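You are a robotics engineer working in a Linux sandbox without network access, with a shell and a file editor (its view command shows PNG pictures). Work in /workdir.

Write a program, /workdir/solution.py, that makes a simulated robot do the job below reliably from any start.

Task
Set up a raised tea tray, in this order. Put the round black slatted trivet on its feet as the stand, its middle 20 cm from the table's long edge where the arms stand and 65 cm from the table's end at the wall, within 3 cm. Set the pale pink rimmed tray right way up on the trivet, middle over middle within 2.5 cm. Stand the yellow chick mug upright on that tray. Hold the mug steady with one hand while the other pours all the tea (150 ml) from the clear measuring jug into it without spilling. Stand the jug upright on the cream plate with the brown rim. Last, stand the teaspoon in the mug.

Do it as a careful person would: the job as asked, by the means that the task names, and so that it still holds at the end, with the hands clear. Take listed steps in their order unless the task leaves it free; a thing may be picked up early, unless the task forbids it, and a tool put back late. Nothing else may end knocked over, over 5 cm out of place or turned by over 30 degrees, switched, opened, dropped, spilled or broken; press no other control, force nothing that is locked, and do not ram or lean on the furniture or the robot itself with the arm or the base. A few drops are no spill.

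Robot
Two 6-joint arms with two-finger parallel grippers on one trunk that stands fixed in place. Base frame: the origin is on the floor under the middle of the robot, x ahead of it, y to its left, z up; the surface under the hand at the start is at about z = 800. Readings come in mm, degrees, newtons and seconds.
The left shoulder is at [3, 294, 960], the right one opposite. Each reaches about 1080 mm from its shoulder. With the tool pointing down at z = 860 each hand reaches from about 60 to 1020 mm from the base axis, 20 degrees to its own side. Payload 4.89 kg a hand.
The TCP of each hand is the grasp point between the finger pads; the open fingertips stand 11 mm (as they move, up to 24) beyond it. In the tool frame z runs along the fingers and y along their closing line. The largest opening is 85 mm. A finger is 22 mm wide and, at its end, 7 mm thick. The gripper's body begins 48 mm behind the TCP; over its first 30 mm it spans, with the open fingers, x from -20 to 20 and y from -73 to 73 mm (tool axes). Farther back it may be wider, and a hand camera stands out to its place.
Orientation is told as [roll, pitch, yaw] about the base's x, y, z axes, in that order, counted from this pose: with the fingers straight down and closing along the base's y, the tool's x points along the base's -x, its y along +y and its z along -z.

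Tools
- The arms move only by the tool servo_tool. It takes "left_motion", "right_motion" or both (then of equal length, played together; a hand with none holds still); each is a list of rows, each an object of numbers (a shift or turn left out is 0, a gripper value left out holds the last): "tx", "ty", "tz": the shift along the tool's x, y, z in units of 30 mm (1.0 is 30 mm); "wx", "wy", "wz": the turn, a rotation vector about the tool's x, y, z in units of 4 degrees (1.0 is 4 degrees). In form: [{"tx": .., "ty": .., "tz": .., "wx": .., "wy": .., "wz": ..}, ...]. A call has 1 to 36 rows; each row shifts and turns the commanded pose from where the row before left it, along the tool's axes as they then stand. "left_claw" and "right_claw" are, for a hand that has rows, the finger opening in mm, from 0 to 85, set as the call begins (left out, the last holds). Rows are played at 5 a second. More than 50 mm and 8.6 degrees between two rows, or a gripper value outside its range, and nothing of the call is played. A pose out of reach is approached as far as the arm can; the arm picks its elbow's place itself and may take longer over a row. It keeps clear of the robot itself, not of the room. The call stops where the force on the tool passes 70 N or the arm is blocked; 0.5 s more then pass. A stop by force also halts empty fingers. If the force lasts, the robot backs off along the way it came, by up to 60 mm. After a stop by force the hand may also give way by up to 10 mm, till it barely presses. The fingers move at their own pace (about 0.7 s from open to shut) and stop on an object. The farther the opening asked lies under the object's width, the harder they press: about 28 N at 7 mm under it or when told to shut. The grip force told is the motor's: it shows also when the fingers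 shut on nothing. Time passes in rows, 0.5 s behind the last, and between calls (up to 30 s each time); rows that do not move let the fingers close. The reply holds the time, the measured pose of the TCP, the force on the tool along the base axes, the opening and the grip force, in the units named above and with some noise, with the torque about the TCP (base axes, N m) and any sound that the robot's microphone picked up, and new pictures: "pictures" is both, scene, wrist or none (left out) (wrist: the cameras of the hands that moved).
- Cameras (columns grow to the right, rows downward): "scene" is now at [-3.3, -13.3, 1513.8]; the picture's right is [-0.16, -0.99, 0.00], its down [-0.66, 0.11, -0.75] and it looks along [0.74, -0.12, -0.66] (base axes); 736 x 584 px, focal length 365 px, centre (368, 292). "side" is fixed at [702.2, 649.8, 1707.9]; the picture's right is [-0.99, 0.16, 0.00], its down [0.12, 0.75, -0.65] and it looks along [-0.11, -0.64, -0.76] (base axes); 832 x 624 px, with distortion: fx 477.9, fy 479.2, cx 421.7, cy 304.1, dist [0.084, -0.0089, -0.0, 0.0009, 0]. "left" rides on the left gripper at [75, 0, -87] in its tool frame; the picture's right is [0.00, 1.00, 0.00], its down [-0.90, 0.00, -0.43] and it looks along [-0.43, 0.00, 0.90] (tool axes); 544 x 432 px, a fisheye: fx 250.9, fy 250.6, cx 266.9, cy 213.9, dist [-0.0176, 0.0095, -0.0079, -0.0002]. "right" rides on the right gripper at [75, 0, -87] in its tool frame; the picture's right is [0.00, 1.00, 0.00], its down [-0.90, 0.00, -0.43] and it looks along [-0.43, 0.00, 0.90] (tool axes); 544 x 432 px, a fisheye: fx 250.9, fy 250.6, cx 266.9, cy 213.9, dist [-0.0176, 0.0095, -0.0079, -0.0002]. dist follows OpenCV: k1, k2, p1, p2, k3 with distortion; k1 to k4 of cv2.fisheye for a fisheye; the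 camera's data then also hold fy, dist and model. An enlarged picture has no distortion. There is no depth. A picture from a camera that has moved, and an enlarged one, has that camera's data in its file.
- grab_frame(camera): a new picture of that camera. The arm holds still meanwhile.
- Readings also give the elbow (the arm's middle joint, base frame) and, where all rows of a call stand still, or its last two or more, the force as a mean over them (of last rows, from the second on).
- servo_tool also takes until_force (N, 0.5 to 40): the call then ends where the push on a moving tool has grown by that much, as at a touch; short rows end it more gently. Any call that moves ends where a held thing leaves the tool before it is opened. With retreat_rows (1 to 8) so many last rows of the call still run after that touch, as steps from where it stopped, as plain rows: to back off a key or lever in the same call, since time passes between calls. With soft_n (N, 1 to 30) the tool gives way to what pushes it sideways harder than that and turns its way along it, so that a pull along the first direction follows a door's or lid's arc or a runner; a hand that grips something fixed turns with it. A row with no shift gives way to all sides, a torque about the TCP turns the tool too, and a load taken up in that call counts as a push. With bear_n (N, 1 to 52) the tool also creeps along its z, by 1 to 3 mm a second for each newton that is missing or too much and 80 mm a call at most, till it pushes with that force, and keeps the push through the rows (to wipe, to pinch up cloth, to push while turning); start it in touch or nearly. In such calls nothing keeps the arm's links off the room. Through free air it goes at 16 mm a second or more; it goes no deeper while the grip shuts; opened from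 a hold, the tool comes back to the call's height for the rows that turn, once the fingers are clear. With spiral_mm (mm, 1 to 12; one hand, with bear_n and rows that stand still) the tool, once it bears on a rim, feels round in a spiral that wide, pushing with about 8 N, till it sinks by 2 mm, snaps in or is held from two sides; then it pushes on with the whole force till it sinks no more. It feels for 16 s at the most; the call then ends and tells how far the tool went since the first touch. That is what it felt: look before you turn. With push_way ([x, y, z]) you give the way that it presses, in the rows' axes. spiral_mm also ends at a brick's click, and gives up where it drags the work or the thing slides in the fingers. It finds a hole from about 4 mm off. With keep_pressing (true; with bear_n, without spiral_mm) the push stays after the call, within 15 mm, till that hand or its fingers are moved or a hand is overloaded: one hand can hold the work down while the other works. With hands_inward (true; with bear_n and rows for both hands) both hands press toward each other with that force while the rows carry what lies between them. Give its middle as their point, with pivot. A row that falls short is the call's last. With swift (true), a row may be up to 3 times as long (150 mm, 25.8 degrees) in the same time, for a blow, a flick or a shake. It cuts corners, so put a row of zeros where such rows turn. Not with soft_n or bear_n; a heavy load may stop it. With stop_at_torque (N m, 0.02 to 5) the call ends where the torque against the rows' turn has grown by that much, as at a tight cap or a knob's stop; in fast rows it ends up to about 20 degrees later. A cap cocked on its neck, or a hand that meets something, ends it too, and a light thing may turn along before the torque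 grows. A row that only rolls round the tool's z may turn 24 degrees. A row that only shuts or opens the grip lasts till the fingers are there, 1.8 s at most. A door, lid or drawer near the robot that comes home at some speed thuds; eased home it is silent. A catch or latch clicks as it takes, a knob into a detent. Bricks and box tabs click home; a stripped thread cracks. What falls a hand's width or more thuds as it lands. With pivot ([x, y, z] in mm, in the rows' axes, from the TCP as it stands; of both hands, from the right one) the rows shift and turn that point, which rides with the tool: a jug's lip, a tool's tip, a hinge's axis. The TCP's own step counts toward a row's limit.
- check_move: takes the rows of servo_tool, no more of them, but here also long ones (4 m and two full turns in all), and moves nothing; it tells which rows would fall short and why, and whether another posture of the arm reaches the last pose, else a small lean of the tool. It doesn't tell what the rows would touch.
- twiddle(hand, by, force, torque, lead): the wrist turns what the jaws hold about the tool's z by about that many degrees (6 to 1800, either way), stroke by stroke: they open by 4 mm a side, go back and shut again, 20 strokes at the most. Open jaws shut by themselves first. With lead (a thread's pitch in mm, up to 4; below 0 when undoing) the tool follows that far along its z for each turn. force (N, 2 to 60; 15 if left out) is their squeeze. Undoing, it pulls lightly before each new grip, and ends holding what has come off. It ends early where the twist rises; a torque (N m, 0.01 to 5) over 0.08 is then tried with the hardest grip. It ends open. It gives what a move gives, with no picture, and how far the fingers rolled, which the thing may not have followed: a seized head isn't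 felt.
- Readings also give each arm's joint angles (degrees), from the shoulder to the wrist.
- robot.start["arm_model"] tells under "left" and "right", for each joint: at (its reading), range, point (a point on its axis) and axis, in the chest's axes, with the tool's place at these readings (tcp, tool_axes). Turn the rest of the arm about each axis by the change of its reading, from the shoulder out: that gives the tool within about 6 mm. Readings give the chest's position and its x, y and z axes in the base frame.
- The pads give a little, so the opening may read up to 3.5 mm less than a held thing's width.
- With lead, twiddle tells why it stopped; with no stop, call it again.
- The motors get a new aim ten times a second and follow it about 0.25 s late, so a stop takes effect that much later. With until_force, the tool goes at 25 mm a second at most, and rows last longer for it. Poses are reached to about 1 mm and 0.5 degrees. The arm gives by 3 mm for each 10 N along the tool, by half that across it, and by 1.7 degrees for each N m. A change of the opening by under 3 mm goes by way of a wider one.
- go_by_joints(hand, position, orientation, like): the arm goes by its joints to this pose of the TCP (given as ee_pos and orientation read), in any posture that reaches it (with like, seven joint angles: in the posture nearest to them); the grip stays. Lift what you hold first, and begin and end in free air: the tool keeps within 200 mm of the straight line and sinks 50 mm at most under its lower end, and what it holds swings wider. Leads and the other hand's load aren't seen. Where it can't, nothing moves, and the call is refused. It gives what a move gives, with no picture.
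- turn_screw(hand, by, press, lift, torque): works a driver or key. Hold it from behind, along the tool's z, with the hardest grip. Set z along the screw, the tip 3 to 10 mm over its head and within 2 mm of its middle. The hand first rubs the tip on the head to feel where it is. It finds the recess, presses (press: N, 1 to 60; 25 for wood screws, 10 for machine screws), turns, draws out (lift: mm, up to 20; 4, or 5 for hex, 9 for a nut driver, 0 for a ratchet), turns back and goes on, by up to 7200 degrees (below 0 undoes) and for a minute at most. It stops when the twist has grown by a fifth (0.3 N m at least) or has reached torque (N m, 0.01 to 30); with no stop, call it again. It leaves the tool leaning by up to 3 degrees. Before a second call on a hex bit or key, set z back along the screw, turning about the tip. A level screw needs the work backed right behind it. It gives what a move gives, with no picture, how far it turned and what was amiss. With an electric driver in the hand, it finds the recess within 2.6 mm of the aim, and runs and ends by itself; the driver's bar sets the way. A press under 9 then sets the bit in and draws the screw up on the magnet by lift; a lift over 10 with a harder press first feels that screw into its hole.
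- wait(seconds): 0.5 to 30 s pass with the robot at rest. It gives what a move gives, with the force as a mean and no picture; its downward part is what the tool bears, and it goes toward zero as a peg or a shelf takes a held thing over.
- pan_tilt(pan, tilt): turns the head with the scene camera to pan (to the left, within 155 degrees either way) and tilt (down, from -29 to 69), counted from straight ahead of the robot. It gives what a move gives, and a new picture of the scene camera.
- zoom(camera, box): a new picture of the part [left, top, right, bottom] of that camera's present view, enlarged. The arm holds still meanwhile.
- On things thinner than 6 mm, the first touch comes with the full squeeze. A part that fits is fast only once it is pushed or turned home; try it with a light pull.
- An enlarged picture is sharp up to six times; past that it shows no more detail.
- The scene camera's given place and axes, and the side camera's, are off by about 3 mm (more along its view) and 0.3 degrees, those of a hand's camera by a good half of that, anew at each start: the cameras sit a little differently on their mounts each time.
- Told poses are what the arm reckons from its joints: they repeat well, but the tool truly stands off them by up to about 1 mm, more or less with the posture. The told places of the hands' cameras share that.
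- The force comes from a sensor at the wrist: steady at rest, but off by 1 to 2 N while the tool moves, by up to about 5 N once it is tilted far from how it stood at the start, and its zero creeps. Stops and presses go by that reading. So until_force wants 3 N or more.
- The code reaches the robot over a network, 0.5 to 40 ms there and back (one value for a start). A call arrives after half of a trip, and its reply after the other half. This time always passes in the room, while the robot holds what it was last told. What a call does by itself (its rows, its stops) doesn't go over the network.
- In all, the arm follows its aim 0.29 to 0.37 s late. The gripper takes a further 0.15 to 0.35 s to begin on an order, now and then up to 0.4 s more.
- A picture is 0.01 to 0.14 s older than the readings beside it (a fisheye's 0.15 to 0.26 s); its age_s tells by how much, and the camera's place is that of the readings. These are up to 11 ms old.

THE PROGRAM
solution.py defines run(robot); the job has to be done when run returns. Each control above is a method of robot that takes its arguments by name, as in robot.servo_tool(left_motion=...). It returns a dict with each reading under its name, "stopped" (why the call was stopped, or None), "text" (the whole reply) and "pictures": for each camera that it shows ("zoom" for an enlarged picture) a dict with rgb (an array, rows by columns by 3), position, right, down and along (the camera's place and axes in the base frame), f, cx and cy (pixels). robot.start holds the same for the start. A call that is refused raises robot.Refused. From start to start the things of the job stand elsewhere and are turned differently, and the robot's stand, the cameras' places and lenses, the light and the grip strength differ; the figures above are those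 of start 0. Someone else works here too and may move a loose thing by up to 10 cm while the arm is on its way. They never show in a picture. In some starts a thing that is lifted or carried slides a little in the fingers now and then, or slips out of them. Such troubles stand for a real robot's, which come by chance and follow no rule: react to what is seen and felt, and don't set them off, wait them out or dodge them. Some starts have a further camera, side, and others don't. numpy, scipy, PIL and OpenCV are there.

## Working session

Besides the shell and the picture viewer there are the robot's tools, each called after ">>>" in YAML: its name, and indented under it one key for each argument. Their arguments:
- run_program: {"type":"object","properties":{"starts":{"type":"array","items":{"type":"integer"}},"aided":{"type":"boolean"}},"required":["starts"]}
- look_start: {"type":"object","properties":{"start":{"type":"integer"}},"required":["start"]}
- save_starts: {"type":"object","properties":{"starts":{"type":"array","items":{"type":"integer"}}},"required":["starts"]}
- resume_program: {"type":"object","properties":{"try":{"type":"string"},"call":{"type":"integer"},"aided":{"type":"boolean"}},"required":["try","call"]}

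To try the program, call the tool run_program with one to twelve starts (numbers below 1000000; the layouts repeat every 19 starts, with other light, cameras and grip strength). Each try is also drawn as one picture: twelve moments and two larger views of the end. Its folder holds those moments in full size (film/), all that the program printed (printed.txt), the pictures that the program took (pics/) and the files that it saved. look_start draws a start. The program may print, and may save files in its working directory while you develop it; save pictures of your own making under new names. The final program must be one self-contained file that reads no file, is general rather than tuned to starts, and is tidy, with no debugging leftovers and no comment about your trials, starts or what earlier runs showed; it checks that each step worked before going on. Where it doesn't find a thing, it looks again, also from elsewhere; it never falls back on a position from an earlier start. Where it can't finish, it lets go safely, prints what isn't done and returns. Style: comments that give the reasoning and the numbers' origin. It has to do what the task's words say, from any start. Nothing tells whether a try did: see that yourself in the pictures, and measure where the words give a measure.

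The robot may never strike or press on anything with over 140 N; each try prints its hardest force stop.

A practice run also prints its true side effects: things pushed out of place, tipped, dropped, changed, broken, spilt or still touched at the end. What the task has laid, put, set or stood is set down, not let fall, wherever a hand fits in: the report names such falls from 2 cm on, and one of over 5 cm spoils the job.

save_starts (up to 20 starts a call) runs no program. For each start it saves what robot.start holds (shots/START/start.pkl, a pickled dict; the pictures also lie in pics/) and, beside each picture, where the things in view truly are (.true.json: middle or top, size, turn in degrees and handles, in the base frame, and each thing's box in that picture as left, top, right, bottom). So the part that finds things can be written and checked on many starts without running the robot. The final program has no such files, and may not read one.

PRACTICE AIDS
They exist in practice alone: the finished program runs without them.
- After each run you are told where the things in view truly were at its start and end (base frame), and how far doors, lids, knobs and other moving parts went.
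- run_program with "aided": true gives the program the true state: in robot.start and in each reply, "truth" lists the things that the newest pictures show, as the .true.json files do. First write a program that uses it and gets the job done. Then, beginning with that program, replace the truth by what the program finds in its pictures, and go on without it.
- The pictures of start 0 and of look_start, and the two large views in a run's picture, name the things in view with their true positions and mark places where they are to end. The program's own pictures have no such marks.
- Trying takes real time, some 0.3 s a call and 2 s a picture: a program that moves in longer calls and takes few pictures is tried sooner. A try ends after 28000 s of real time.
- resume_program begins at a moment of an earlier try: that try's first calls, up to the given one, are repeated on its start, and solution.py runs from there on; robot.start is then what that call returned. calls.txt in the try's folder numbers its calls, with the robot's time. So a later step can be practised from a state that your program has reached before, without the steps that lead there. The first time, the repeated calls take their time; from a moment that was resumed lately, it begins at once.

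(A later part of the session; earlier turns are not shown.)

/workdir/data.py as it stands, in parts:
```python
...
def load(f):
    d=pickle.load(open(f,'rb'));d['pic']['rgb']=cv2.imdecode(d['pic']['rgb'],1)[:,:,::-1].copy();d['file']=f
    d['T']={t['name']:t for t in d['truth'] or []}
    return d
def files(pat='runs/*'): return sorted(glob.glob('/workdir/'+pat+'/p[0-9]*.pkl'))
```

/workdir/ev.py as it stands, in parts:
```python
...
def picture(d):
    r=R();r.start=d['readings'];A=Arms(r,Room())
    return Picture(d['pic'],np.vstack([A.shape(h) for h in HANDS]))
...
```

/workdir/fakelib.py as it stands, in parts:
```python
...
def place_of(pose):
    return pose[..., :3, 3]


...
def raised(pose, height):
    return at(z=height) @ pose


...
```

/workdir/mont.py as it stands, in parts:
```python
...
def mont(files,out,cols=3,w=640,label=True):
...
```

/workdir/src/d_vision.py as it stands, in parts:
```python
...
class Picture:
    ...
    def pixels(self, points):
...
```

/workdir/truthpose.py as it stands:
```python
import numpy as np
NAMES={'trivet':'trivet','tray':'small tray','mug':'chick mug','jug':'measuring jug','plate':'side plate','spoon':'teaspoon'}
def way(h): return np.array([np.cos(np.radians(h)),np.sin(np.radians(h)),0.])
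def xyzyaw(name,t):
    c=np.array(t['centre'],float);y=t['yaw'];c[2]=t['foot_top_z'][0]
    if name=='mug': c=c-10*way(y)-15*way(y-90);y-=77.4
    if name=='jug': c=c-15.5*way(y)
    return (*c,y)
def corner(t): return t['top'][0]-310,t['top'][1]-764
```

```bash
cd /workdir; cat src/z_dev.py; cat held.py; cat showrun.py; cat fake.py; ls runs | tail -30; cat runs/018_start106/printed.txt | head -50
```

```text
# ---- development logging (not part of the final program)
import pickle as _pickle, time as _time, sys as _sys
_sys.path.insert(0, '/workdir')
import truthpose as _tp
_run = run
_CENTRE = dict(tray=[0, 0, 10], mug=[16.8, 6.5, 57], jug=[15.5, 0, 72], spoon=[0, 0, 7])


class _Spy:
    def __init__(s, robot):
        s._r = robot; s.start = robot.start; s.Refused = robot.Refused; s.n = 0; s.last = robot.start
        s.log = open('log.txt', 'w'); s.truth = {}; s.T = {}; s.ref = {}

    def __getattr__(s, name):
        f = getattr(s._r, name)

        def call(**k):
            r = f(**k); s.n += 1
            fr = _sys._getframe(1); where = []; thing = None; job = None
            while fr and fr.f_code.co_name != 'run':
                if fr.f_code.co_name not in ('play', 'follow', '<genexpr>', '<listcomp>', 'go'): where.append(fr.f_code.co_name)
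                if thing is None and isinstance(fr.f_locals.get('name'), str): thing = fr.f_locals['name']
                fr = fr.f_back
            job = fr.f_locals.get('job')
            where = '>'.join(where[::-1]).replace('_step', '')
            if 'clock' in r: s.last = r
            txt = f"{s.n:3d} {s.last['clock']:6.1f} {where}"
            for h in HANDS:
                if h + '_motion' in k or k.get('hand') == h:
                    txt += f" {h[0]} n{len(k.get(h + '_motion', []))} {r[h + '_ee_pos']} {r[h + '_orientation']} F{r[h + '_force']} M{r[h + '_torque']} gap {r[h + '_finger_gap']} {r[h + '_gripper_force']}"
            if r.get('stopped'): txt += ' STOP ' + r['stopped'].replace('the force on the tool changed by as much as was asked', 'touch').split('; the comm')[0]
            txt += ''.join(' | ' + l for l in r['text'].split('\n') if 'sound' in l.lower() or 'left the' in l)
            for t in r.get('truth', []):
                if 'foot_top_z' in t and t['name'] in _tp.NAMES.values():
                    v = (t['centre'], t['yaw'], t['tilt'], t['foot_top_z'])
                    if r.get('pictures'): s.T[t['name']] = t
                    if s.truth.get(t['name']) != v:
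                        s.truth[t['name']] = v; txt += f"\n        {t['name']} {v}"
            for h in HANDS:
                held = job.arms.holding[h]
                if not held: s.ref[h] = None
                elif h + '_motion' in k:
                    t = {t['name']: t for t in r.get('truth', [])}.get(_tp.NAMES[held[0]])
                    if t:
                        T = at(*r[h + '_ee_pos']); T[:3, :3] = Rotation.from_euler('xyz', r[h + '_orientation'], degrees=True).as_matrix() @ TOOL_DOWN
                        P = T @ inv(held[1]); c = carried(inv(P), np.array([t['centre']], float))[0] - _CENTRE[held[0]]
                        txt += f"\n      @@ {held[0]} off {np.round(c).tolist()} tilt {t['tilt']} (supposed {np.degrees(np.arccos(P[2, 2])):.0f}) gap {r[h + '_finger_gap']} low {t['foot_top_z'][0]}"
            print(txt, file=s.log, flush=True)
            for cam, c in (r.get('pictures') or {}).items():
                d = dict(c); d['rgb'] = cv2.imencode('.png', c['rgb'][:, :, ::-1])[1]
                state = dict(things=dict(job.things), corner=job.room.corner, holding=dict(job.arms.holding), emptied=job.room.jug_emptied)
                _pickle.dump(dict(cam=cam, pic=d, truth=r.get('truth'), note=(thing, where.split('>')[-2:][0]), where=where, args=k if name != 'servo_tool' else None, state=state,
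                                  readings={a: b for a, b in s.last.items() if a not in ('pictures', 'text', 'truth')}), open(f'p{s.n:03d}_{cam}.pkl', 'wb'))
            return r
        return call


def _err(spy, name, pose):
    t = spy.T.get(_tp.NAMES[name])
    txt = f"at {np.round(place_of(pose), 1).tolist()} yaw {yaw_of(pose):.1f}"
    if t is None: return txt
    T = placed(*_tp.xyzyaw(name, t))
    return txt + f" err {level_distance(pose, T):.1f} mm {wrapped(yaw_of(pose) - yaw_of(T)):.1f} deg"


def run(robot):
    spy = _Spy(robot)
    locate, recheck, slid, corner = Eyes.locate, Eyes.recheck, Eyes.slid, Picture.table_corner
    say = lambda *a: print('      ##', *a, file=spy.log, flush=True)

    def _locate(s, name, *a):
        r = locate(s, name, *a); say('locate', name, r and f"{r[0]:.2f} {_err(spy, name, r[1])}"); return r

    def _recheck(s, name, *a):
        r = recheck(s, name, *a); say('recheck', name, np.round(s.dbg, 2), r[0], r[1] is not None and _err(spy, name, r[1]), 'known', _err(spy, name, s.room.things[name])); return r

    def _slid(s, hand, *a):
        r = slid(s, hand, *a); name, grasp = s.arms.holding[hand]; D = inv(r[1]) @ grasp
        say('slid', name, f"{r[0]:.2f} shift {np.round(place_of(D), 1).tolist()} turn {np.round(Rotation.from_matrix(D[:3, :3]).as_rotvec(degrees=True), 1).tolist()}", 'supposed', _err(spy, name, s.arms.tool(hand) @ inv(grasp))); return r

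    def _corner(s, *a):
        r = corner(s, *a); say('corner', r is not None and f"{np.round(place_of(r), 1).tolist()} {yaw_of(r):.2f} goal {np.round(place_of(r @ at(200, 650)), 1).tolist()}"); return r
    into = Eyes.look_into_mug

    def _into(s, *a):
        r = into(s, *a); say('into', np.round(s.dbg, 2).tolist()); return r
    Eyes.look_into_mug = _into
    Eyes.locate, Eyes.recheck, Eyes.slid, Picture.table_corner = _locate, _recheck, _slid, _corner
    _run(spy)
    print('calls', spy.n, 'clock', spy.last['clock'], 'cpu', round(_time.process_time(), 1))
import sys,glob,re
for run in sorted(glob.glob('runs/'+sys.argv[1])):
    L=open(run+'/log.txt').read().split('\n');out=[];last=None;call=''
    for l in L:
        if re.match(r' *\d+ ',l): call=l
        m=re.match(r' +@@ (\w+) off \[(.*)\] tilt (\d+) \(supposed (\w+)\) gap ([\d.]+) low (.*)',l)
        if m:
            off=[int(float(x)) for x in m[2].split(',')];sup=0 if m[4]=='nan' else int(m[4]);v=(m[1],off,int(m[3])-sup)
            if last is None or last[0]!=v[0] or max(abs(a-b) for a,b in zip(off,last[1]))>3 or abs(v[2]-last[2])>2:
                w=call.split()
                out.append(f"{'|' if last is None or last[0]!=v[0] else ''}{w[0]}:{m[1]}{off}t{v[2]}g{m[5]}".replace(' ','')+('*LEFT' if 'left the' in call else ''));last=v
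    print(run[5:],' '.join(out))
import data,sys,cv2
from mont import mont
ims=[]
for f in data.files(sys.argv[1]):
    d=data.load(f)
    if len(sys.argv)>2 and not any(k in (d['where']+str(d['note'] and d['note'][:2])+d['cam']) for k in sys.argv[2].split(',')): continue
    im=d['pic']['rgb'][:,:,::-1].copy()
    cv2.putText(im,f.split('/')[-2][4:]+' '+f.split('/')[-1][:4]+' '+str(d['note'] and d['note'][:2]),(4,20),0,0.7,(0,255,0),2);ims.append(im)
mont(ims[:int(sys.argv[4]) if len(sys.argv)>4 else 24],'view/run.png',int(sys.argv[3]) if len(sys.argv)>3 else 6,1920//(int(sys.argv[3]) if len(sys.argv)>3 else 6))
"""kinematic stand-in for the robot, to try the planner on many layouts"""
import sys,pickle,time,os
os.environ['OMP_NUM_THREADS']='1';os.environ['OPENBLAS_NUM_THREADS']='1'
import fakelib as L
from fakelib import *
from tools_truth import truth
import truthpose as tp
class Fake:
    class Refused(Exception): pass
    def __init__(s,start):
        s.start={k:v for k,v in start.items() if k!='pictures'};s.r=dict(s.start);s.T={};s.post={h:1 for h in HANDS};s.t=0;s.calls=0
        for h in HANDS:
            s.T[h]=at(*s.r[h+'_ee_pos']);s.T[h][:3,:3]=Rotation.from_euler('xyz',s.r[h+'_orientation'],degrees=True).as_matrix()@TOOL_DOWN
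    def reply(s,stopped=None):
        s.r=dict(s.r);s.calls+=1
        for h in HANDS:
            s.r[h+'_ee_pos']=place_of(s.T[h]).tolist();s.r[h+'_orientation']=Rotation.from_matrix(s.T[h][:3,:3]@TOOL_DOWN).as_euler('xyz',degrees=True).tolist()
            s.r[h+'_joint angles']=np.insert(joints_for(s.T[h],h,s.post[h])[0],2,0).tolist()
        s.r['stopped']=stopped;s.r['clock']=s.t;return s.r
    def servo_tool(s,**k):
        for h in HANDS:
            if h+'_motion' in k:
                rows=k[h+'_motion'];assert 1<=len(rows)<=36,len(rows)
                for r in rows:
                    D=at(r['tx']*30,r['ty']*30,r['tz']*30);w=np.array([r['wx'],r['wy'],r['wz']])*4
                    assert norm(place_of(D))<=50 and norm(w)<=8.6
                    D[:3,:3]=Rotation.from_rotvec(w,degrees=True).as_matrix();s.T[h]=s.T[h]@D
                    if joints_for(s.T[h],h,s.post[h])[1]<-6: print('   !!! out of reach',h,joints_for(s.T[h],h,s.post[h]))
                s.t+=len(rows)/5+.5
                if h+'_claw' in k:
                    c=k[h+'_claw'];s.r[h+'_finger_gap']=c if c>0 else 8.5
        h='left' if 'left_motion' in k else 'right'
        if 'until_force' in k and s.job.arms.holding[h]:
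            s.T[h]=raised(s.T[h],9);return s.reply('as much as was asked')
        return s.reply()
    def go_by_joints(s,hand,position,orientation,like):
        s.T[hand]=at(*position);s.T[hand][:3,:3]=Rotation.from_euler('xyz',orientation,degrees=True).as_matrix()@TOOL_DOWN;s.post[hand]=np.sign(like[5]);s.t+=3
        return s.reply()
class Eyes:
    def __init__(s,robot,arms,room): s.room=room;s.robot=robot
    def from_hand(s,*a): return s
    from_head=from_hand
    def table_corner(s,*a): return at(*s.robot.corner,800.)
    def locate(s,name,*a): return 1.0,s.room.things.get(name,s.robot.things[name])
    def look_into_mug(s,*a): return s.robot.job.jug_tipped,'spoon' not in s.room.things
    def recheck(s,*a): return True,None
    def slid(s,hand,*a): return 1.0,s.robot.job.arms.holding[hand][1]
    def __getattr__(s,n): return lambda *a,**k: True
L.Eyes=Eyes
def layout(s,jitter=None):
    T=truth(s%19);c=tp.corner(T['back table'])
    th={n:placed(*tp.xyzyaw(n,T[m])) for n,m in tp.NAMES.items()}
    if s>=19:
        rng=np.random.default_rng(s);room=Room();room.corner=at(*c,800.);room.things=th
        for n in th:
            for k in range(100):
                d=rng.uniform(0,90)*way(rng.uniform(0,360));P=at(*d)@th[n]@spin('z',rng.uniform(0,360) if n!='tray' else rng.uniform(-8,8))
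                shape=LOADS.get(n,balls(ring(75,10,16),15))
                if room.clearance(balls_at(P,shape),(n,'table'))>15 and P[0,3]>c[0]+70 and (n=='trivet' or distance_to_prisms(balls_at(P,shape),prisms_at(at(c[0]+200,c[1]+650,800.),[(0,0,0,0,90,0,20)] if n=='tray' else [(0,0,102,145,0,0,40)]))>10): th[n]=P;break
    return c,th
def play(s,verbose=True):
    r=Fake(pickle.load(open(f'shots/{s%19}/start.pkl','rb')));r.corner,r.things=layout(s)
    log=[]
    init=L.Job.__init__
    class J(Job):
        def __init__(j,robot): init(j,robot);robot.job=j
        def close_on(j,name,grip):
            T=j.things[name]@grip.pose
            log.append(f"{name}:{grip.hand[0]}{int(np.degrees(np.arccos(-T[2,2])))}");Job.close_on(j,name,grip)
    old=L.Job;L.Job=J;t=time.process_time()
    try: L.run(r)
    finally: L.Job=old
    print(s,f'robot {r.t:.0f}s calls {r.calls} cpu {time.process_time()-t:.1f}',' '.join(log),flush=True)
if __name__=='__main__':
    for s in range(int(sys.argv[1]),int(sys.argv[2])): play(s)
016_start23
016_start24
016_start25
016_start26
016_start27
016_start28
016_start29
016_start30
017_start31
017_start32
017_start33
017_start34
017_start35
017_start36
017_start37
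017_start40
017_start44
017_start46
017_start52
017_start59
018_start100
018_start101
018_start102
018_start103
018_start104
018_start105
018_start106
018_start107
018_start108
018_start109
Trying to set the tray on the trivet: the right arm stopped: stopped in row 6 (right hand): the held thing left the tool; the commanded pose is now the measured one.
solution.py:1644: RuntimeWarning: invalid value encountered in arccos
  txt += f"\n      @@ {held[0]} off {np.round(c).tolist()} tilt {t['tilt']} (supposed {np.degrees(np.arccos(P[2, 2])):.0f}) gap {r[h + '_finger_gap']} low {t['foot_top_z'][0]}"
Trying to stand the spoon in the mug: the spoon is not between the fingers (gap 0.0 mm).
Trying to stand the spoon in the mug: the right arm stopped: stopped in row 10 (right hand): the held thing left the tool; the commanded pose is now the measured one.
All steps are done.
calls 195 clock 448.1 cpu 44.0
```

```bash
cd /workdir; cat runs/018_start106/log.txt | cut -c1-220 | tail -120
```

```text
        measuring jug ([670.0, 122.0, 944.0], 60.0, 3, [868.0, 1021.0])
      @@ jug off [0.0, 1.0, -3.0] tilt 3 (supposed 1) gap 9.6 low 868.0
126  298.5 pour>weigh l n6 [702.8, 195.1, 981.9] [-1.7, 75.3, 148.5] F[1.1, 0.8, -0.8] M[0.16, 0.03, -0.16] gap 9.6 25.7
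      @@ jug off [0.0, 1.0, -3.0] tilt 3 (supposed 1) gap 9.6 low 868.0
127  302.6 jug>set_down>carry l n17 [807.1, 439.6, 940.6] [-1.7, 75.4, 178.5] F[0.6, 0.8, -1.2] M[0.13, 0.02, -0.06] gap 9.6 25.5
        measuring jug ([814.0, 360.0, 904.0], 91.0, 3, [826.0, 982.0])
      @@ jug off [1.0, 2.0, -2.0] tilt 3 (supposed 1) gap 9.6 low 826.0
128  302.6 jug>set_down>carry>check_load>from_hand
      ## recheck plate [0.26 0.  ] True False known at [815.3, 346.4, 800.0] yaw 0.0 err 2.7 mm 17.0 deg
129  305.3 jug>set_down>feel l n11 [807.3, 439.5, 915.9] [-1.3, 75.4, 178.9] F[0.1, 0.5, -1.6] M[0.13, -0.08, -0.04] gap 9.6 25.9 STOP stopped in row 10 (left hand): touch
        measuring jug ([814.0, 360.0, 880.0], 91.0, 3, [803.0, 958.0])
      @@ jug off [1.0, 2.0, -1.0] tilt 3 (supposed 1) gap 9.6 low 803.0
130  307.9 jug>set_down>let_go>set_fingers l n8 [807.4, 439.5, 915.9] [0.6, 75.1, -179.4] F[0.2, 1.1, 0.3] M[-0.01, -0.03, -0.08] gap 32.9 0.0
        measuring jug ([814.0, 356.0, 877.0], 91.0, 0, [805.0, 950.0])
      @@ jug off [-3.0, 2.0, -5.0] tilt 0 (supposed 0) gap 32.9 low 805.0
131  310.0 jug>set_down>let_go l n7 [739.5, 439.2, 933.4] [0.4, 75.1, -179.4] F[0.6, 0.8, 0.0] M[0.02, -0.04, -0.08] gap 33.3 0.0
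132  312.6 jug>release>let_go>set_fingers r n8 [562.2, -108.5, 892.8] [0.2, -49.7, 77.0] F[0.1, 0.4, -2.5] M[0.12, -0.11, 0.05] gap 45.1 0.2
133  314.7 jug>release>let_go r n7 [550.5, -160.5, 938.2] [0.2, -49.8, 77.0] F[0.7, 0.1, -2.0] M[0.08, -0.02, 0.11] gap 45.1 0.0
134  319.3 mug>measure>look_down>travel>park>travel>turn_wrist_over l n19 [521.4, 113.8, 1416.4] [-118.5, 45.3, 4.7] F[3.4, 1.7, 0.8] M[0.17, -0.16, -0.55] gap 85.1 0.0
135  321.2 mug>measure>look_down>travel>park>travel>turn_wrist_over l n0 [360.3, 97.2, 1253.7] [-61.9, 45.1, 5.2] F[2.9, 1.0, 1.1] M[0.07, 0.09, -0.4] gap 85.1 0.1
136  324.7 mug>measure>look_down>travel>park>travel l n14 [300.3, 449.7, 1269.4] [-0.2, -0.3, -0.1] F[0.6, 0.4, 0.3] M[-0.03, 0.08, -0.01] gap 85.1 0.0
137  328.9 mug>measure>look_down>travel r n18 [538.4, -3.9, 1030.6] [0.4, 15.5, 150.4] F[0.4, 0.5, 0.3] M[-0.07, 0.07, -0.03] gap 85.1 0.0
138  328.9 mug>measure>look_down>from_hand
      ## locate mug 0.59 at [581.1, -28.1, 821.0] yaw -103.1 err 1.1 mm 0.3 deg
      ## into [12.74, 0.01, 2236.0]
      ## recheck tray [0.7 0. ] True False known at [578.3, -26.9, 818.0] yaw 90.0 err 1.7 mm 0.0 deg
139  335.3 jug>measure>look_down>travel>park>travel r n24 [302.4, -350.1, 1271.2] [-0.2, 0.2, 0.2] F[0.9, 0.2, 0.1] M[-0.04, 0.14, 0.0] gap 85.1 0.0
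140  339.8 jug>measure>look_down>travel l n19 [816.2, 296.0, 1065.8] [0.0, 15.5, -90.0] F[0.0, 0.7, 0.0] M[-0.07, -0.01, 0.01] gap 85.1 0.0
141  339.8 jug>measure>look_down>from_hand
      ## locate jug 0.51 at [812.5, 340.1, 805.0] yaw 90.6 err 1.8 mm -0.4 deg
      ## recheck plate [0.56 0.  ] True False known at [815.3, 346.4, 800.0] yaw 0.0 err 2.7 mm 17.0 deg
142  345.1 spoon>measure>look_down>travel>park>travel l n19 [301.0, 450.0, 1269.5] [0.1, 0.0, -0.3] F[1.2, 0.8, 0.3] M[-0.09, 0.18, 0.0] gap 85.1 0.1
143  349.0 spoon>measure>look_down>travel r n16 [712.3, -395.9, 936.0] [-0.2, 15.4, -59.6] F[1.2, -0.2, -0.9] M[0.03, 0.16, 0.06] gap 85.1 0.1
144  349.0 spoon>measure>look_down>from_hand
      ## locate spoon 0.54 at [697.7, -362.4, 800.0] yaw 151.1 err 1.4 mm 0.1 deg
145  352.4 spoon>move>take>close_on>travel r n7 [721.7, -373.4, 894.1] [-0.1, 0.2, -28.6] F[1.1, 0.3, 0.2] M[-0.05, 0.16, 0.0] gap 85.1 0.0
146  355.3 spoon>move>take>close_on>set_fingers r n8 [721.7, -373.4, 894.0] [-0.1, 0.1, -28.6] F[1.5, 0.1, -0.4] M[-0.03, 0.2, 0.0] gap 28.1 0.0
147  355.3 spoon>move>take>close_on>reach_for>from_hand
      ## recheck spoon [0.42 0.3 ] True False known at [697.7, -362.4, 800.0] yaw 151.1 err 1.4 mm 0.1 deg
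148  358.9 spoon>move>take>close_on>reach_for>feel r n11 [721.8, -373.6, 859.0] [-0.1, 0.2, -28.7] F[0.6, 0.6, -0.6] M[-0.1, 0.09, 0.01] gap 28.1 0.0
149  358.9 spoon>move>take>close_on>reach_for>from_hand
      ## recheck spoon [0.42 0.28] True False known at [697.7, -362.4, 800.0] yaw 151.1 err 1.4 mm 0.1 deg
150  362.1 spoon>move>take>close_on>reach_for>feel r n9 [721.0, -373.9, 831.3] [-0.1, 0.2, -28.7] F[0.7, -0.3, 0.0] M[0.03, 0.1, 0.01] gap 28.1 0.1
151  362.1 spoon>move>take>close_on>reach_for>from_hand
      ## recheck spoon [0.4  0.26] True False known at [697.7, -362.4, 800.0] yaw 151.1 err 1.4 mm 0.1 deg
152  364.6 spoon>move>take>close_on>feel r n7 [721.2, -374.0, 823.6] [-0.1, 0.1, -28.7] F[0.9, 0.8, 0.2] M[-0.14, 0.11, 0.01] gap 28.1 0.1 STOP stopped in row 6 (right hand): touch
153  365.9 spoon>move>take>close_on r n3 [721.2, -374.0, 823.6] [-0.1, 0.1, -28.7] F[0.4, 0.9, 0.4] M[-0.15, 0.04, 0.01] gap 28.1 0.1
154  368.7 spoon>move>take>close_on>set_fingers r n8 [721.2, -374.1, 824.1] [-0.1, 0.1, -28.7] F[0.9, 0.9, 2.1] M[-0.13, 0.08, 0.0] gap 8.1 26.2
        teaspoon ([699.0, -362.0, 807.0], 151.0, 0, [800.0, 814.0])
155  370.6 spoon>move>take r n6 [720.7, -374.1, 841.7] [-0.1, 0.1, -28.7] F[1.6, -0.4, -1.0] M[0.04, 0.21, -0.01] gap 8.1 25.8
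        teaspoon ([699.0, -362.0, 825.0], 151.0, 0, [817.0, 832.0])
      @@ spoon off [-0.0, -0.0, 1.0] tilt 0 (supposed 0) gap 8.1 low 817.0
156  374.2 spoon>move>set_down>carry r n15 [719.2, -349.1, 849.2] [-0.1, 0.3, 30.1] F[0.8, 0.2, -0.5] M[-0.02, 0.09, 0.0] gap 8.1 25.8
        teaspoon ([698.0, -362.0, 832.0], -150.0, 0, [825.0, 839.0])
      @@ spoon off [-0.0, 0.0, 0.0] tilt 0 (supposed 0) gap 8.1 low 825.0
157  374.2 spoon>move>set_down>carry>check_load>from_hand
158  376.8 spoon>move>set_down>feel r n11 [719.6, -349.0, 824.3] [-0.1, 0.1, 30.1] F[0.8, 0.3, 0.4] M[-0.02, 0.07, 0.01] gap 8.1 26.1 STOP stopped in row 10 (right hand): touch
        teaspoon ([698.0, -362.0, 807.0], -150.0, 0, [800.0, 814.0])
      @@ spoon off [0.0, 0.0, 0.0] tilt 0 (supposed 0) gap 8.1 low 800.0
159  379.4 spoon>move>set_down>let_go>set_fingers r n8 [719.6, -349.0, 824.3] [-0.1, 0.1, 30.1] F[0.3, 0.3, 0.3] M[-0.05, 0.03, 0.01] gap 27.8 0.0
      @@ spoon off [0.0, 0.0, 0.0] tilt 0 (supposed 0) gap 27.8 low 800.0
160  381.5 spoon>move>set_down>let_go r n7 [719.2, -349.0, 894.3] [-0.2, 0.1, 30.1] F[1.5, 0.3, -0.7] M[-0.04, 0.2, 0.0] gap 27.8 0.0
161  383.6 spoon>measure>look_down>travel r n7 [721.8, -320.1, 936.2] [-0.1, 15.7, 60.0] F[0.7, -0.1, -0.1] M[0.04, 0.13, -0.04] gap 85.1 0.0
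162  383.6 spoon>measure>look_down>from_hand
      ## locate spoon 0.65 at [696.5, -362.4, 800.0] yaw -150.0 err 1.6 mm 0.0 deg
163  386.4 spoon>take>close_on>travel r n7 [720.2, -349.0, 896.2] [0.0, 29.9, 30.0] F[1.6, 1.2, 0.2] M[-0.12, 0.22, 0.02] gap 84.7 0.0
164  389.7 spoon>take>close_on>set_fingers r n8 [720.1, -349.0, 896.2] [0.0, 29.9, 30.0] F[1.6, 1.1, 0.1] M[-0.11, 0.23, 0.01] gap 28.1 0.1
165  389.7 spoon>take>close_on>reach_for>from_hand
      ## recheck spoon [0.7  0.33] True False known at [696.5, -362.4, 800.0] yaw -150.0 err 1.6 mm 0.0 deg
166  393.3 spoon>take>close_on>reach_for>feel r n11 [719.9, -349.0, 861.7] [0.0, 30.0, 30.1] F[1.4, 0.7, 0.5] M[-0.06, 0.17, 0.0] gap 28.1 0.0
167  393.3 spoon>take>close_on>reach_for>from_hand
      ## recheck spoon [0.62 0.31] True False known at [696.5, -362.4, 800.0] yaw -150.0 err 1.6 mm 0.0 deg
168  396.4 spoon>take>close_on>reach_for>feel r n9 [720.2, -349.1, 834.8] [0.0, 29.9, 30.1] F[1.1, -0.1, 0.2] M[0.04, 0.15, -0.05] gap 28.1 0.1
169  396.4 spoon>take>close_on>reach_for>from_hand
      ## recheck spoon [0.57 0.3 ] True False known at [696.5, -362.4, 800.0] yaw -150.0 err 1.6 mm 0.0 deg
170  398.8 spoon>take>close_on>feel r n7 [719.5, -349.5, 825.9] [0.0, 30.0, 30.1] F[0.9, 1.2, 2.2] M[-0.1, 0.06, 0.05] gap 28.1 0.1 STOP stopped in row 6 (right hand): touch
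171  400.1 spoon>take>close_on r n3 [719.5, -349.6, 825.9] [0.0, 29.9, 30.1] F[0.7, 1.4, 1.7] M[-0.11, 0.03, 0.07] gap 28.1 0.0
172  402.7 spoon>take>close_on>set_fingers r n8 [719.5, -349.4, 826.4] [0.0, 30.0, 30.1] F[1.1, 0.5, 1.3] M[-0.06, 0.1, 0.02] gap 7.8 25.7
        teaspoon ([698.0, -362.0, 807.0], -150.0, 1, [800.0, 814.0])
173  404.6 spoon>take r n6 [719.7, -349.2, 844.3] [0.0, 29.9, 30.1] F[1.6, 0.7, 0.6] M[-0.04, 0.2, -0.05] gap 0.0 19.3
        teaspoon ([700.0, -362.0, 807.0], -149.0, 0, [800.0, 814.0])
      @@ spoon off [-4.0, 1.0, -17.0] tilt 0 (supposed 0) gap 0.0 low 800.0
174  407.4 release>let_go>set_fingers r n8 [719.7, -349.2, 844.3] [0.0, 29.9, 30.1] F[1.1, 1.2, 0.6] M[-0.1, 0.14, 0.01] gap 28.1 0.1
      @@ spoon off [-4.0, 1.0, -17.0] tilt 0 (supposed 0) gap 28.1 low 800.0
175  409.5 release>let_go r n7 [749.7, -331.9, 905.1] [0.0, 29.9, 30.1] F[1.3, 0.5, 0.1] M[-0.05, 0.19, -0.04] gap 28.1 0.1
176  411.2 spoon>measure>look_down>travel r n5 [738.1, -339.0, 936.1] [-0.1, 15.7, 29.8] F[0.7, 0.6, 0.1] M[-0.07, 0.12, 0.0] gap 85.1 0.0
177  411.2 spoon>measure>look_down>from_hand
      ## locate spoon 0.65 at [698.1, -362.6, 800.0] yaw -149.6 err 2.0 mm -0.6 deg
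178  413.6 spoon>take>close_on>travel r n5 [721.7, -349.0, 896.8] [0.2, 30.0, 30.4] F[1.7, 0.9, 0.5] M[-0.08, 0.22, -0.01] gap 85.1 0.1
179  416.7 spoon>take>close_on>set_fingers r n8 [721.7, -349.0, 896.8] [0.1, 30.1, 30.4] F[2.1, 1.8, 0.7] M[-0.16, 0.26, 0.03] gap 28.5 0.1
180  416.7 spoon>take>close_on>reach_for>from_hand
      ## recheck spoon [0.68 0.31] True False known at [698.1, -362.6, 800.0] yaw -149.6 err 2.0 mm -0.6 deg
181  420.3 spoon>take>close_on>reach_for>feel r n11 [721.8, -348.9, 862.3] [0.2, 30.1, 30.4] F[1.3, 0.9, 1.0] M[-0.06, 0.12, 0.02] gap 28.5 0.0
182  420.3 spoon>take>close_on>reach_for>from_hand
      ## recheck spoon [0.67 0.31] True False known at [698.1, -362.6, 800.0] yaw -149.6 err 2.0 mm -0.6 deg
183  423.6 spoon>take>close_on>reach_for>feel r n9 [721.6, -348.9, 835.3] [0.2, 30.1, 30.4] F[1.4, -0.1, 0.7] M[0.06, 0.18, -0.07] gap 28.5 0.0
184  423.6 spoon>take>close_on>reach_for>from_hand
      ## recheck spoon [0.57 0.32] True False known at [698.1, -362.6, 800.0] yaw -149.6 err 2.0 mm -0.6 deg
185  426.0 spoon>take>close_on>feel r n7 [721.9, -348.8, 825.9] [0.1, 30.1, 30.4] F[2.0, -0.1, 2.1] M[0.07, 0.23, -0.09] gap 28.5 0.2 STOP stopped in row 6 (right hand): touch
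186  427.3 spoon>take>close_on r n3 [721.9, -348.8, 825.9] [0.1, 30.1, 30.4] F[1.7, 0.0, 1.6] M[0.07, 0.18, -0.06] gap 28.5 0.2
187  430.2 spoon>take>close_on>set_fingers r n8 [722.0, -348.8, 826.4] [0.1, 30.0, 30.4] F[1.4, -0.1, 2.5] M[0.03, 0.13, -0.04] gap 7.0 25.4
        teaspoon ([700.0, -362.0, 807.0], -150.0, 1, [800.0, 814.0])
188  432.0 spoon>take r n6 [721.1, -349.2, 844.2] [0.1, 30.0, 30.4] F[1.6, 0.8, 0.1] M[-0.07, 0.21, -0.03] gap 7.0 26.0
        teaspoon ([700.0, -362.0, 825.0], -150.0, 1, [818.0, 832.0])
      @@ spoon off [-3.0, 0.0, 1.0] tilt 1 (supposed 0) gap 7.0 low 818.0
189  433.7 spoon r n5 [720.8, -349.0, 869.6] [0.1, 30.0, 30.4] F[1.5, 0.5, 0.5] M[0.0, 0.17, -0.05] gap 7.0 26.0
        teaspoon ([699.0, -362.0, 850.0], -150.0, 1, [843.0, 858.0])
      @@ spoon off [-2.0, 0.0, 0.0] tilt 1 (supposed 0) gap 7.0 low 843.0
190  436.1 spoon>travel r n25 [693.0, -220.5, 952.5] [15.6, 3.6, 48.6] F[1.1, -0.6, -0.2] M[0.06, 0.18, 0.02] gap 0.0 19.0 STOP stopped in row 10 (right hand): the held thing left the tool | stopped in row 10 (right hand
        teaspoon ([728.0, -266.0, 807.0], -142.0, 13, [797.0, 818.0])
      @@ spoon off [37.0, 94.0, -88.0] tilt 13 (supposed 30) gap 0.0 low 797.0
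191  438.9 release>let_go>set_fingers r n8 [692.8, -220.1, 952.0] [15.1, 3.7, 48.6] F[0.6, -0.5, -0.2] M[0.06, 0.11, 0.01] gap 28.1 0.0
      @@ spoon off [37.0, 93.0, -88.0] tilt 13 (supposed 30) gap 28.1 low 797.0
192  441.0 release>let_go r n7 [709.6, -229.0, 1019.5] [15.1, 3.8, 48.6] F[0.7, 0.3, -0.8] M[-0.02, 0.14, 0.03] gap 28.1 0.2
193  443.6 mug>measure>look_down>travel r n9 [605.7, 15.3, 1028.9] [-0.5, 15.9, 59.7] F[0.7, 0.6, 0.7] M[-0.03, 0.1, -0.02] gap 85.1 0.1
194  443.6 mug>measure>look_down>from_hand
      ## locate mug 0.61 at [581.9, -28.3, 821.0] yaw -103.8 err 0.9 mm -0.3 deg
      ## into [10.22, 0.07, 2228.0]
      ## recheck tray [0.7 0. ] True False known at [578.3, -26.9, 818.0] yaw 90.0 err 1.7 mm 0.0 deg
195  448.1 clear_view>park>travel r n17 [298.8, -346.4, 1268.9] [-0.2, -0.3, -0.3] F[0.2, 0.5, -0.1] M[-0.07, 0.05, 0.01] gap 85.1 0.0
```

```bash
cd /workdir; cat data.py mont.py t20.py; python - <<'E'
import data,cv2,numpy as np
ims=[]
for f in ['runs/018_start106/p138_right.pkl','runs/018_start106/p194_right.pkl']:
    d=data.load(f);ims.append(cv2.resize(d['pic']['rgb'][:,:,::-1],None,fx=1.7,fy=1.7))
cv2.imwrite('view/a.png',np.hstack(ims))
E
grep -h '## into' runs/018*/log.txt runs/015*/log.txt | awk '{print $3,$4}' | tr '\n' ' '
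```

```text
import glob,pickle,cv2,numpy as np
import truthpose as tp
def load(f):
    d=pickle.load(open(f,'rb'));d['pic']['rgb']=cv2.imdecode(d['pic']['rgb'],1)[:,:,::-1].copy();d['file']=f
    d['T']={t['name']:t for t in d['truth'] or []}
    return d
def files(pat='runs/*'): return sorted(glob.glob('/workdir/'+pat+'/p[0-9]*.pkl'))
import sys,cv2,numpy as np
def mont(files,out,cols=3,w=640,label=True):
    ims=[]
    for f in files:
        im=cv2.imread(f) if isinstance(f,str) else f
        h=int(w*0.79)
        s=min(w/im.shape[1],h/im.shape[0])
        im=cv2.resize(im,None,fx=s,fy=s,interpolation=cv2.INTER_AREA if s<1 else cv2.INTER_CUBIC)
        c=np.zeros((h,w,3),np.uint8); c[:min(h,im.shape[0]),:min(w,im.shape[1])]=im[:h,:w]
        if label and isinstance(f,str): cv2.putText(c,f.split('/')[-1][:-4],(4,h-6),0,0.5,(0,255,0),1)
        ims.append(c)
    while len(ims)%cols: ims.append(np.zeros_like(ims[0]))
    cv2.imwrite(out,np.vstack([np.hstack(ims[i:i+cols]) for i in range(0,len(ims),cols)]))
if __name__=='__main__':
    mont(sys.argv[4:],sys.argv[1],int(sys.argv[2]),int(sys.argv[3]))
from ev import *
from collections import defaultdict
res=defaultdict(list);rng=np.random.default_rng(0)
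def eyes(d):
    room=Room();st=d['state'];room.corner=st['corner'];room.things=dict(st['things']);room.jug_emptied=st['emptied'];return Eyes(None,None,room)
mode=sys.argv[1]
for f in data.files('runs/'+sys.argv[2]):
    d=data.load(f);w=d['where'];name=d['note'][0]
    if mode=='mug' and 'look_down' in w and (name=='mug' or w=='spoon>look_down>from_hand'):
        E=eyes(d);P=picture(d);r=E.locate('mug',P,place_of(E.room.things['mug']),220);E.room.things['mug']=r[1]
        print(f[14:],w[:12],'%.2f'%r[0],E.look_into_mug(P),np.round(E.dbg,2))
    if mode=='plate' and 'look_down' in w and name=='jug' and w.startswith('jug'):
        E=eyes(d);P=picture(d);T=truth(d,'plate');E.room.things['plate']=at(30,20)@T;r=E.locate('plate',P,place_of(T),220);print(f[14:],r and (round(r[0],2),err('plate',r[1],T)))
    if mode=='close' and 'reach_for' in w:
        E=eyes(d);P=picture(d);T=E.room.things[name];ok=E.recheck(name,P);a=E.dbg;missed=[]
        for dist in (20,35,60,100):
            E.room.things[name]=at(*(dist*way(rng.uniform(0,360))))@T
            r=E.recheck(name,P)
            if r[0] and r[1] is None: missed.append((dist,*np.round(E.dbg,2).tolist()))
        res[name].append((*a,ok[0] and ok[1] is None,missed,f[14:]))
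for k in sorted(res):
    a=np.array([r[:2] for r in res[k]]);print(k,len(a),'score min %.2f med %.2f margin min %.2f'%(a[:,0].min(),np.median(a[:,0]),(a[:,0]-a[:,1]).min()))
    for r in res[k]:
        if not r[2] or r[3]: print('    %.2f %.2f'%r[:2],*r[2:])
[1.03, 0.27, [1.1, 0.23, [11.19, 0.03, [13.52, 0.16, [0.59, 0.4, [1.06, 0.05, [9.27, 0.0, [11.83, 0.12, [0.6, 0.36, [0.39, 0.23, [9.11, 0.0, [15.61, 0.12, [1.0, 0.34, [0.77, 0.13, [12.71, 0.01, [15.61, 0.17, [1.49, 0.02, [1.04, 0.19, [12.97, 0.0, [10.71, 0.1, [1.29, 0.04, [0.5, 0.26, [12.74, 0.01, [10.22, 0.07, [0.69, 0.22, [0.71, 0.06, [11.73, 0.01, [20.16, 0.14, [1.07, 0.1, [1.58, 0.32, [12.56, 0.0, [12.28, 0.1, [2.11, 0.02, [1.3, 0.31, [9.86, 0.0, [15.59, 0.09, 
```

View /workdir/view/a.png

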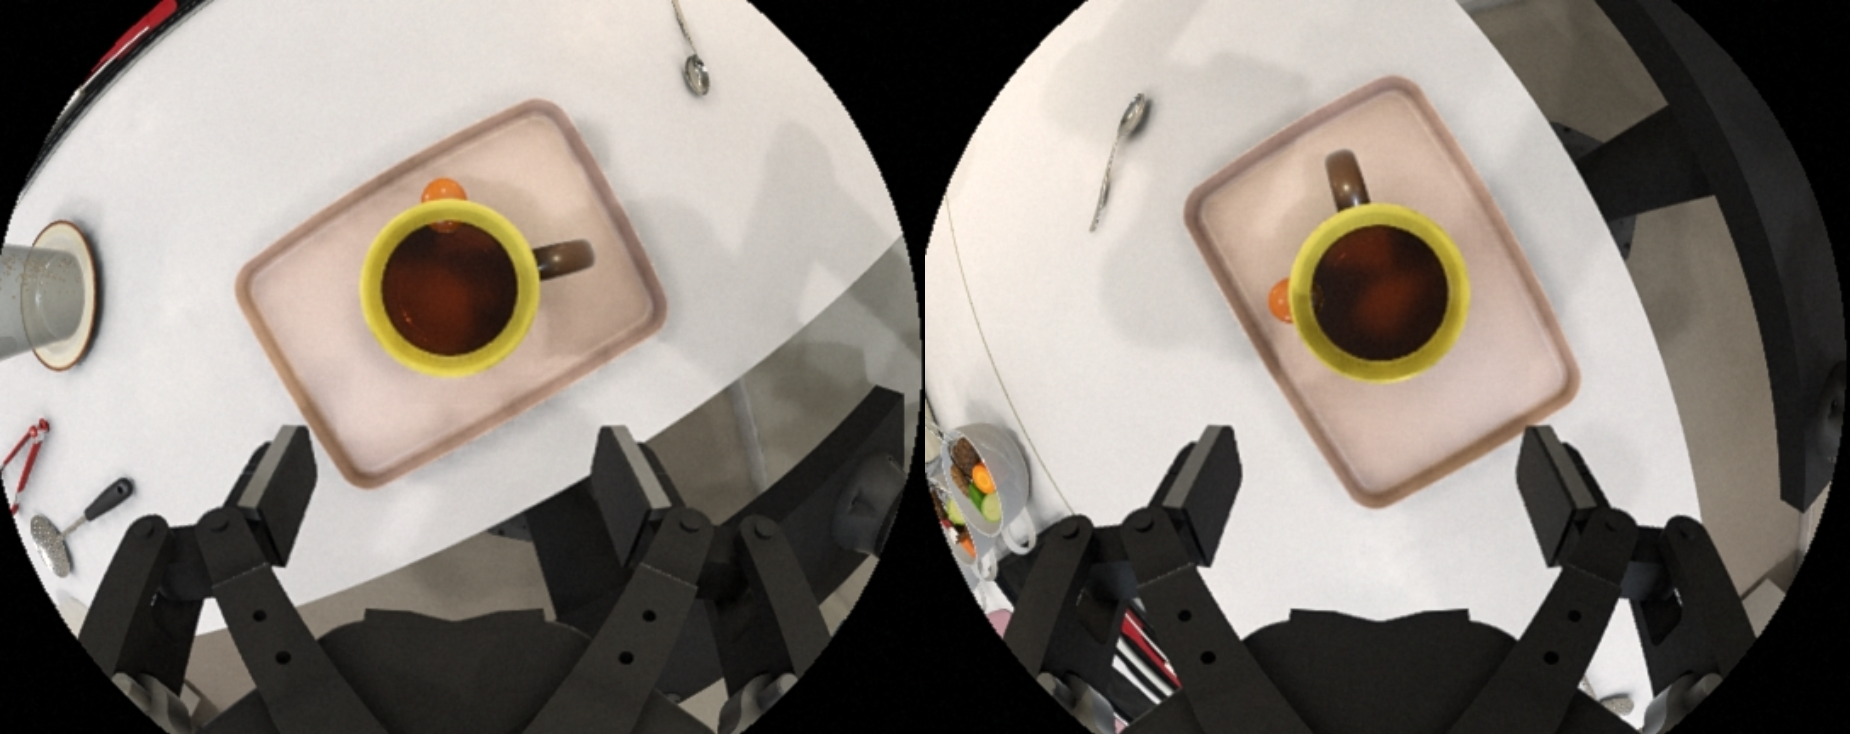

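```bash
cd /workdir; cat ev.py; python - <<'E'
from ev import *
from mont import mont
ims=[]
for f in data.files('runs/01[58]*')+data.files('runs/01[67]*'):
    d=pickle.load(open(f,'rb'))
    if 'look_down' in d['where'] and d['note'][0]=='mug' and d['state']['emptied']:
        d=data.load(f);P=picture(d);m=d['state']['things']['mug']
        u,v=P.pixels(place_of(raised(m,114)));u=int(u);v=int(v)
        ims.append(d['pic']['rgb'][max(v-65,0):v+65,max(u-80,0):u+80,::-1])
print(len(ims));mont(ims[:48],'view/a.png',8,240)
E
```

```text
import os;os.environ['OMP_NUM_THREADS']='1';os.environ['OPENBLAS_NUM_THREADS']='1'
import data,sys,time,truthpose as tp
from lib import *
cv2.setNumThreads(1)
class R: pass
def picture(d):
    r=R();r.start=d['readings'];A=Arms(r,Room())
    return Picture(d['pic'],np.vstack([A.shape(h) for h in HANDS]))
def truth(d,name):
    t=d['T'].get(tp.NAMES[name]);return None if t is None else placed(*tp.xyzyaw(name,t))
def draw(P,looks,pose,im=None,col=(0,255,0),k=2):
    if im is None:
        im=P.camera['rgb'][:,:,::-1].copy();im[P.hidden]=im[P.hidden]//2+np.uint8([90,0,0]);im=cv2.resize(im,None,fx=k,fy=k,interpolation=cv2.INTER_CUBIC)
    for part in looks.parts:
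        u,v=P.pixels(outline(carried(pose,part.points),P.eye)[0])
        for a,b in zip(u,v): cv2.circle(im,(int((a+.5)*k),int((b+.5)*k)),2,col,-1)
    return im
def err(name,pose,T):
    e=wrapped(yaw_of(pose)-yaw_of(T))
    if name=='tray': e=(e+90)%180-90
    if name in('trivet','plate'): e=0
    return norm((place_of(pose)-place_of(T))[:2]),e
def eyes_for(d,known=True):
    room=Room();d0=data.load(sorted(__import__('glob').glob(d['file'].rsplit('/',1)[0]+'/p*_scene.pkl'))[0]) if 'back table' not in d['T'] else d
    room.corner=at(*tp.corner(d0['T']['back table']),800.)
    if known:
        for n in tp.NAMES:
            T=truth(d,n)
            if T is not None: room.things[n]=T
        if 'tray' in room.things and room.things['tray'][2,3]>810: room.things['trivet']=room.on_table(200,650)
    return Eyes(None,None,room)Traceback (most recent call last):
  File "<stdin>", line 5, in <module>
NameError: name 'pickle' is not defined. Did you forget to import 'pickle'?
```

View /workdir/view/a.png

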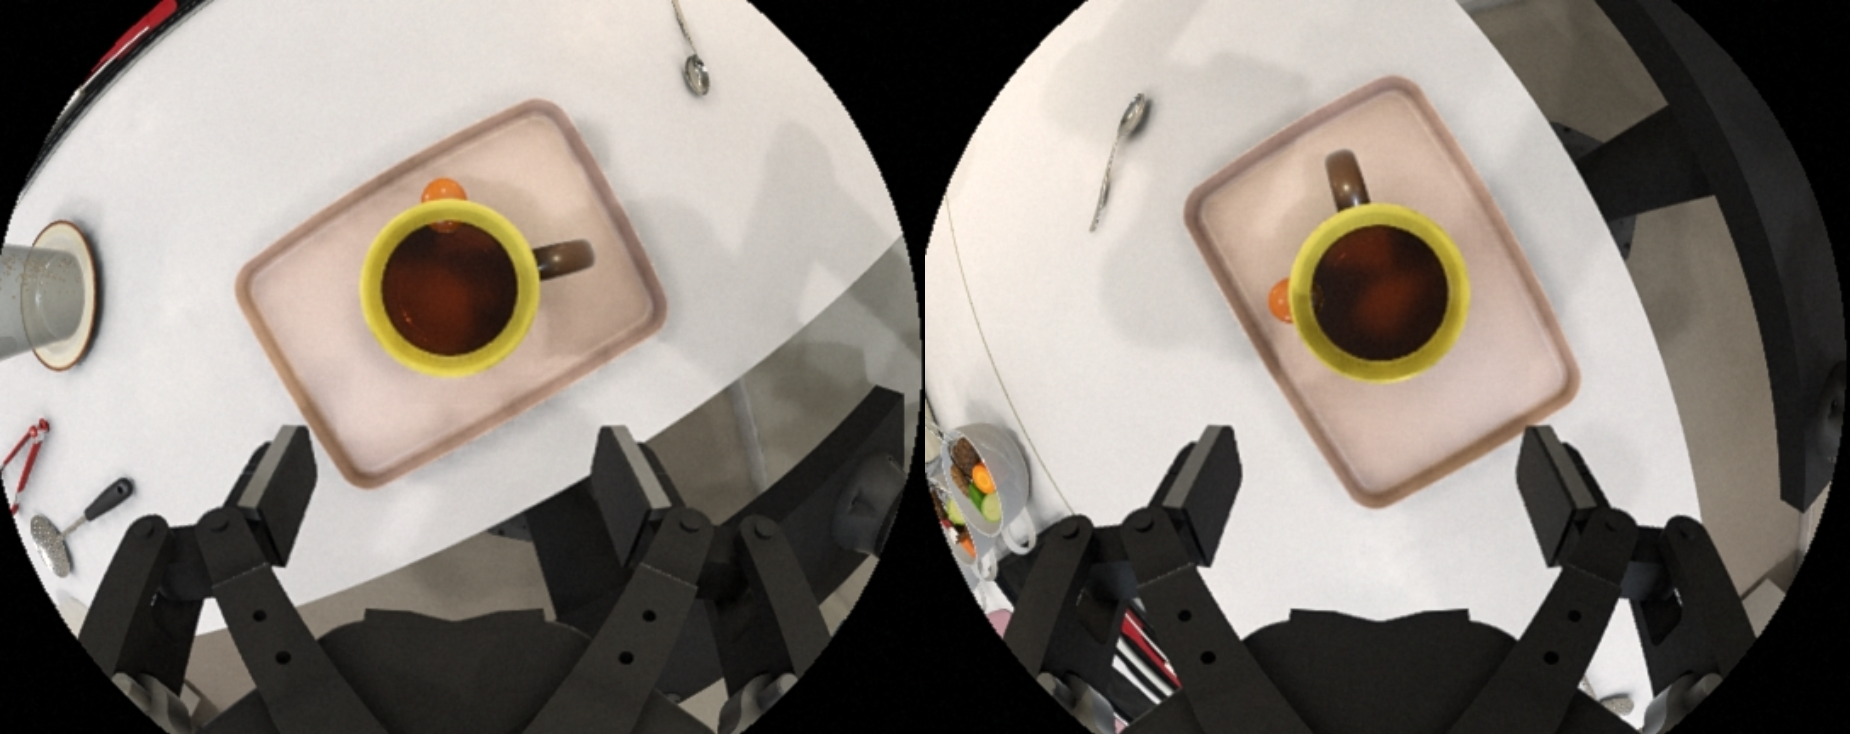

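```bash
cd /workdir; python - <<'E'
import pickle
from ev import *
from mont import mont
ims=[]
for f in data.files('runs/*'):
    d=pickle.load(open(f,'rb'))
    if 'state' in d and 'look_down' in d['where'] and d['note'][0]=='mug' and d['state']['emptied']:
        d=data.load(f);P=picture(d);m=d['state']['things']['mug']
        u,v=P.pixels(place_of(raised(m,114)));u=int(u);v=int(v)
        ims.append(d['pic']['rgb'][max(v-65,0):v+65,max(u-80,0):u+80,::-1])
print(len(ims));mont(ims[:48],'view/a.png',8,240)
E
```

```text
21
```

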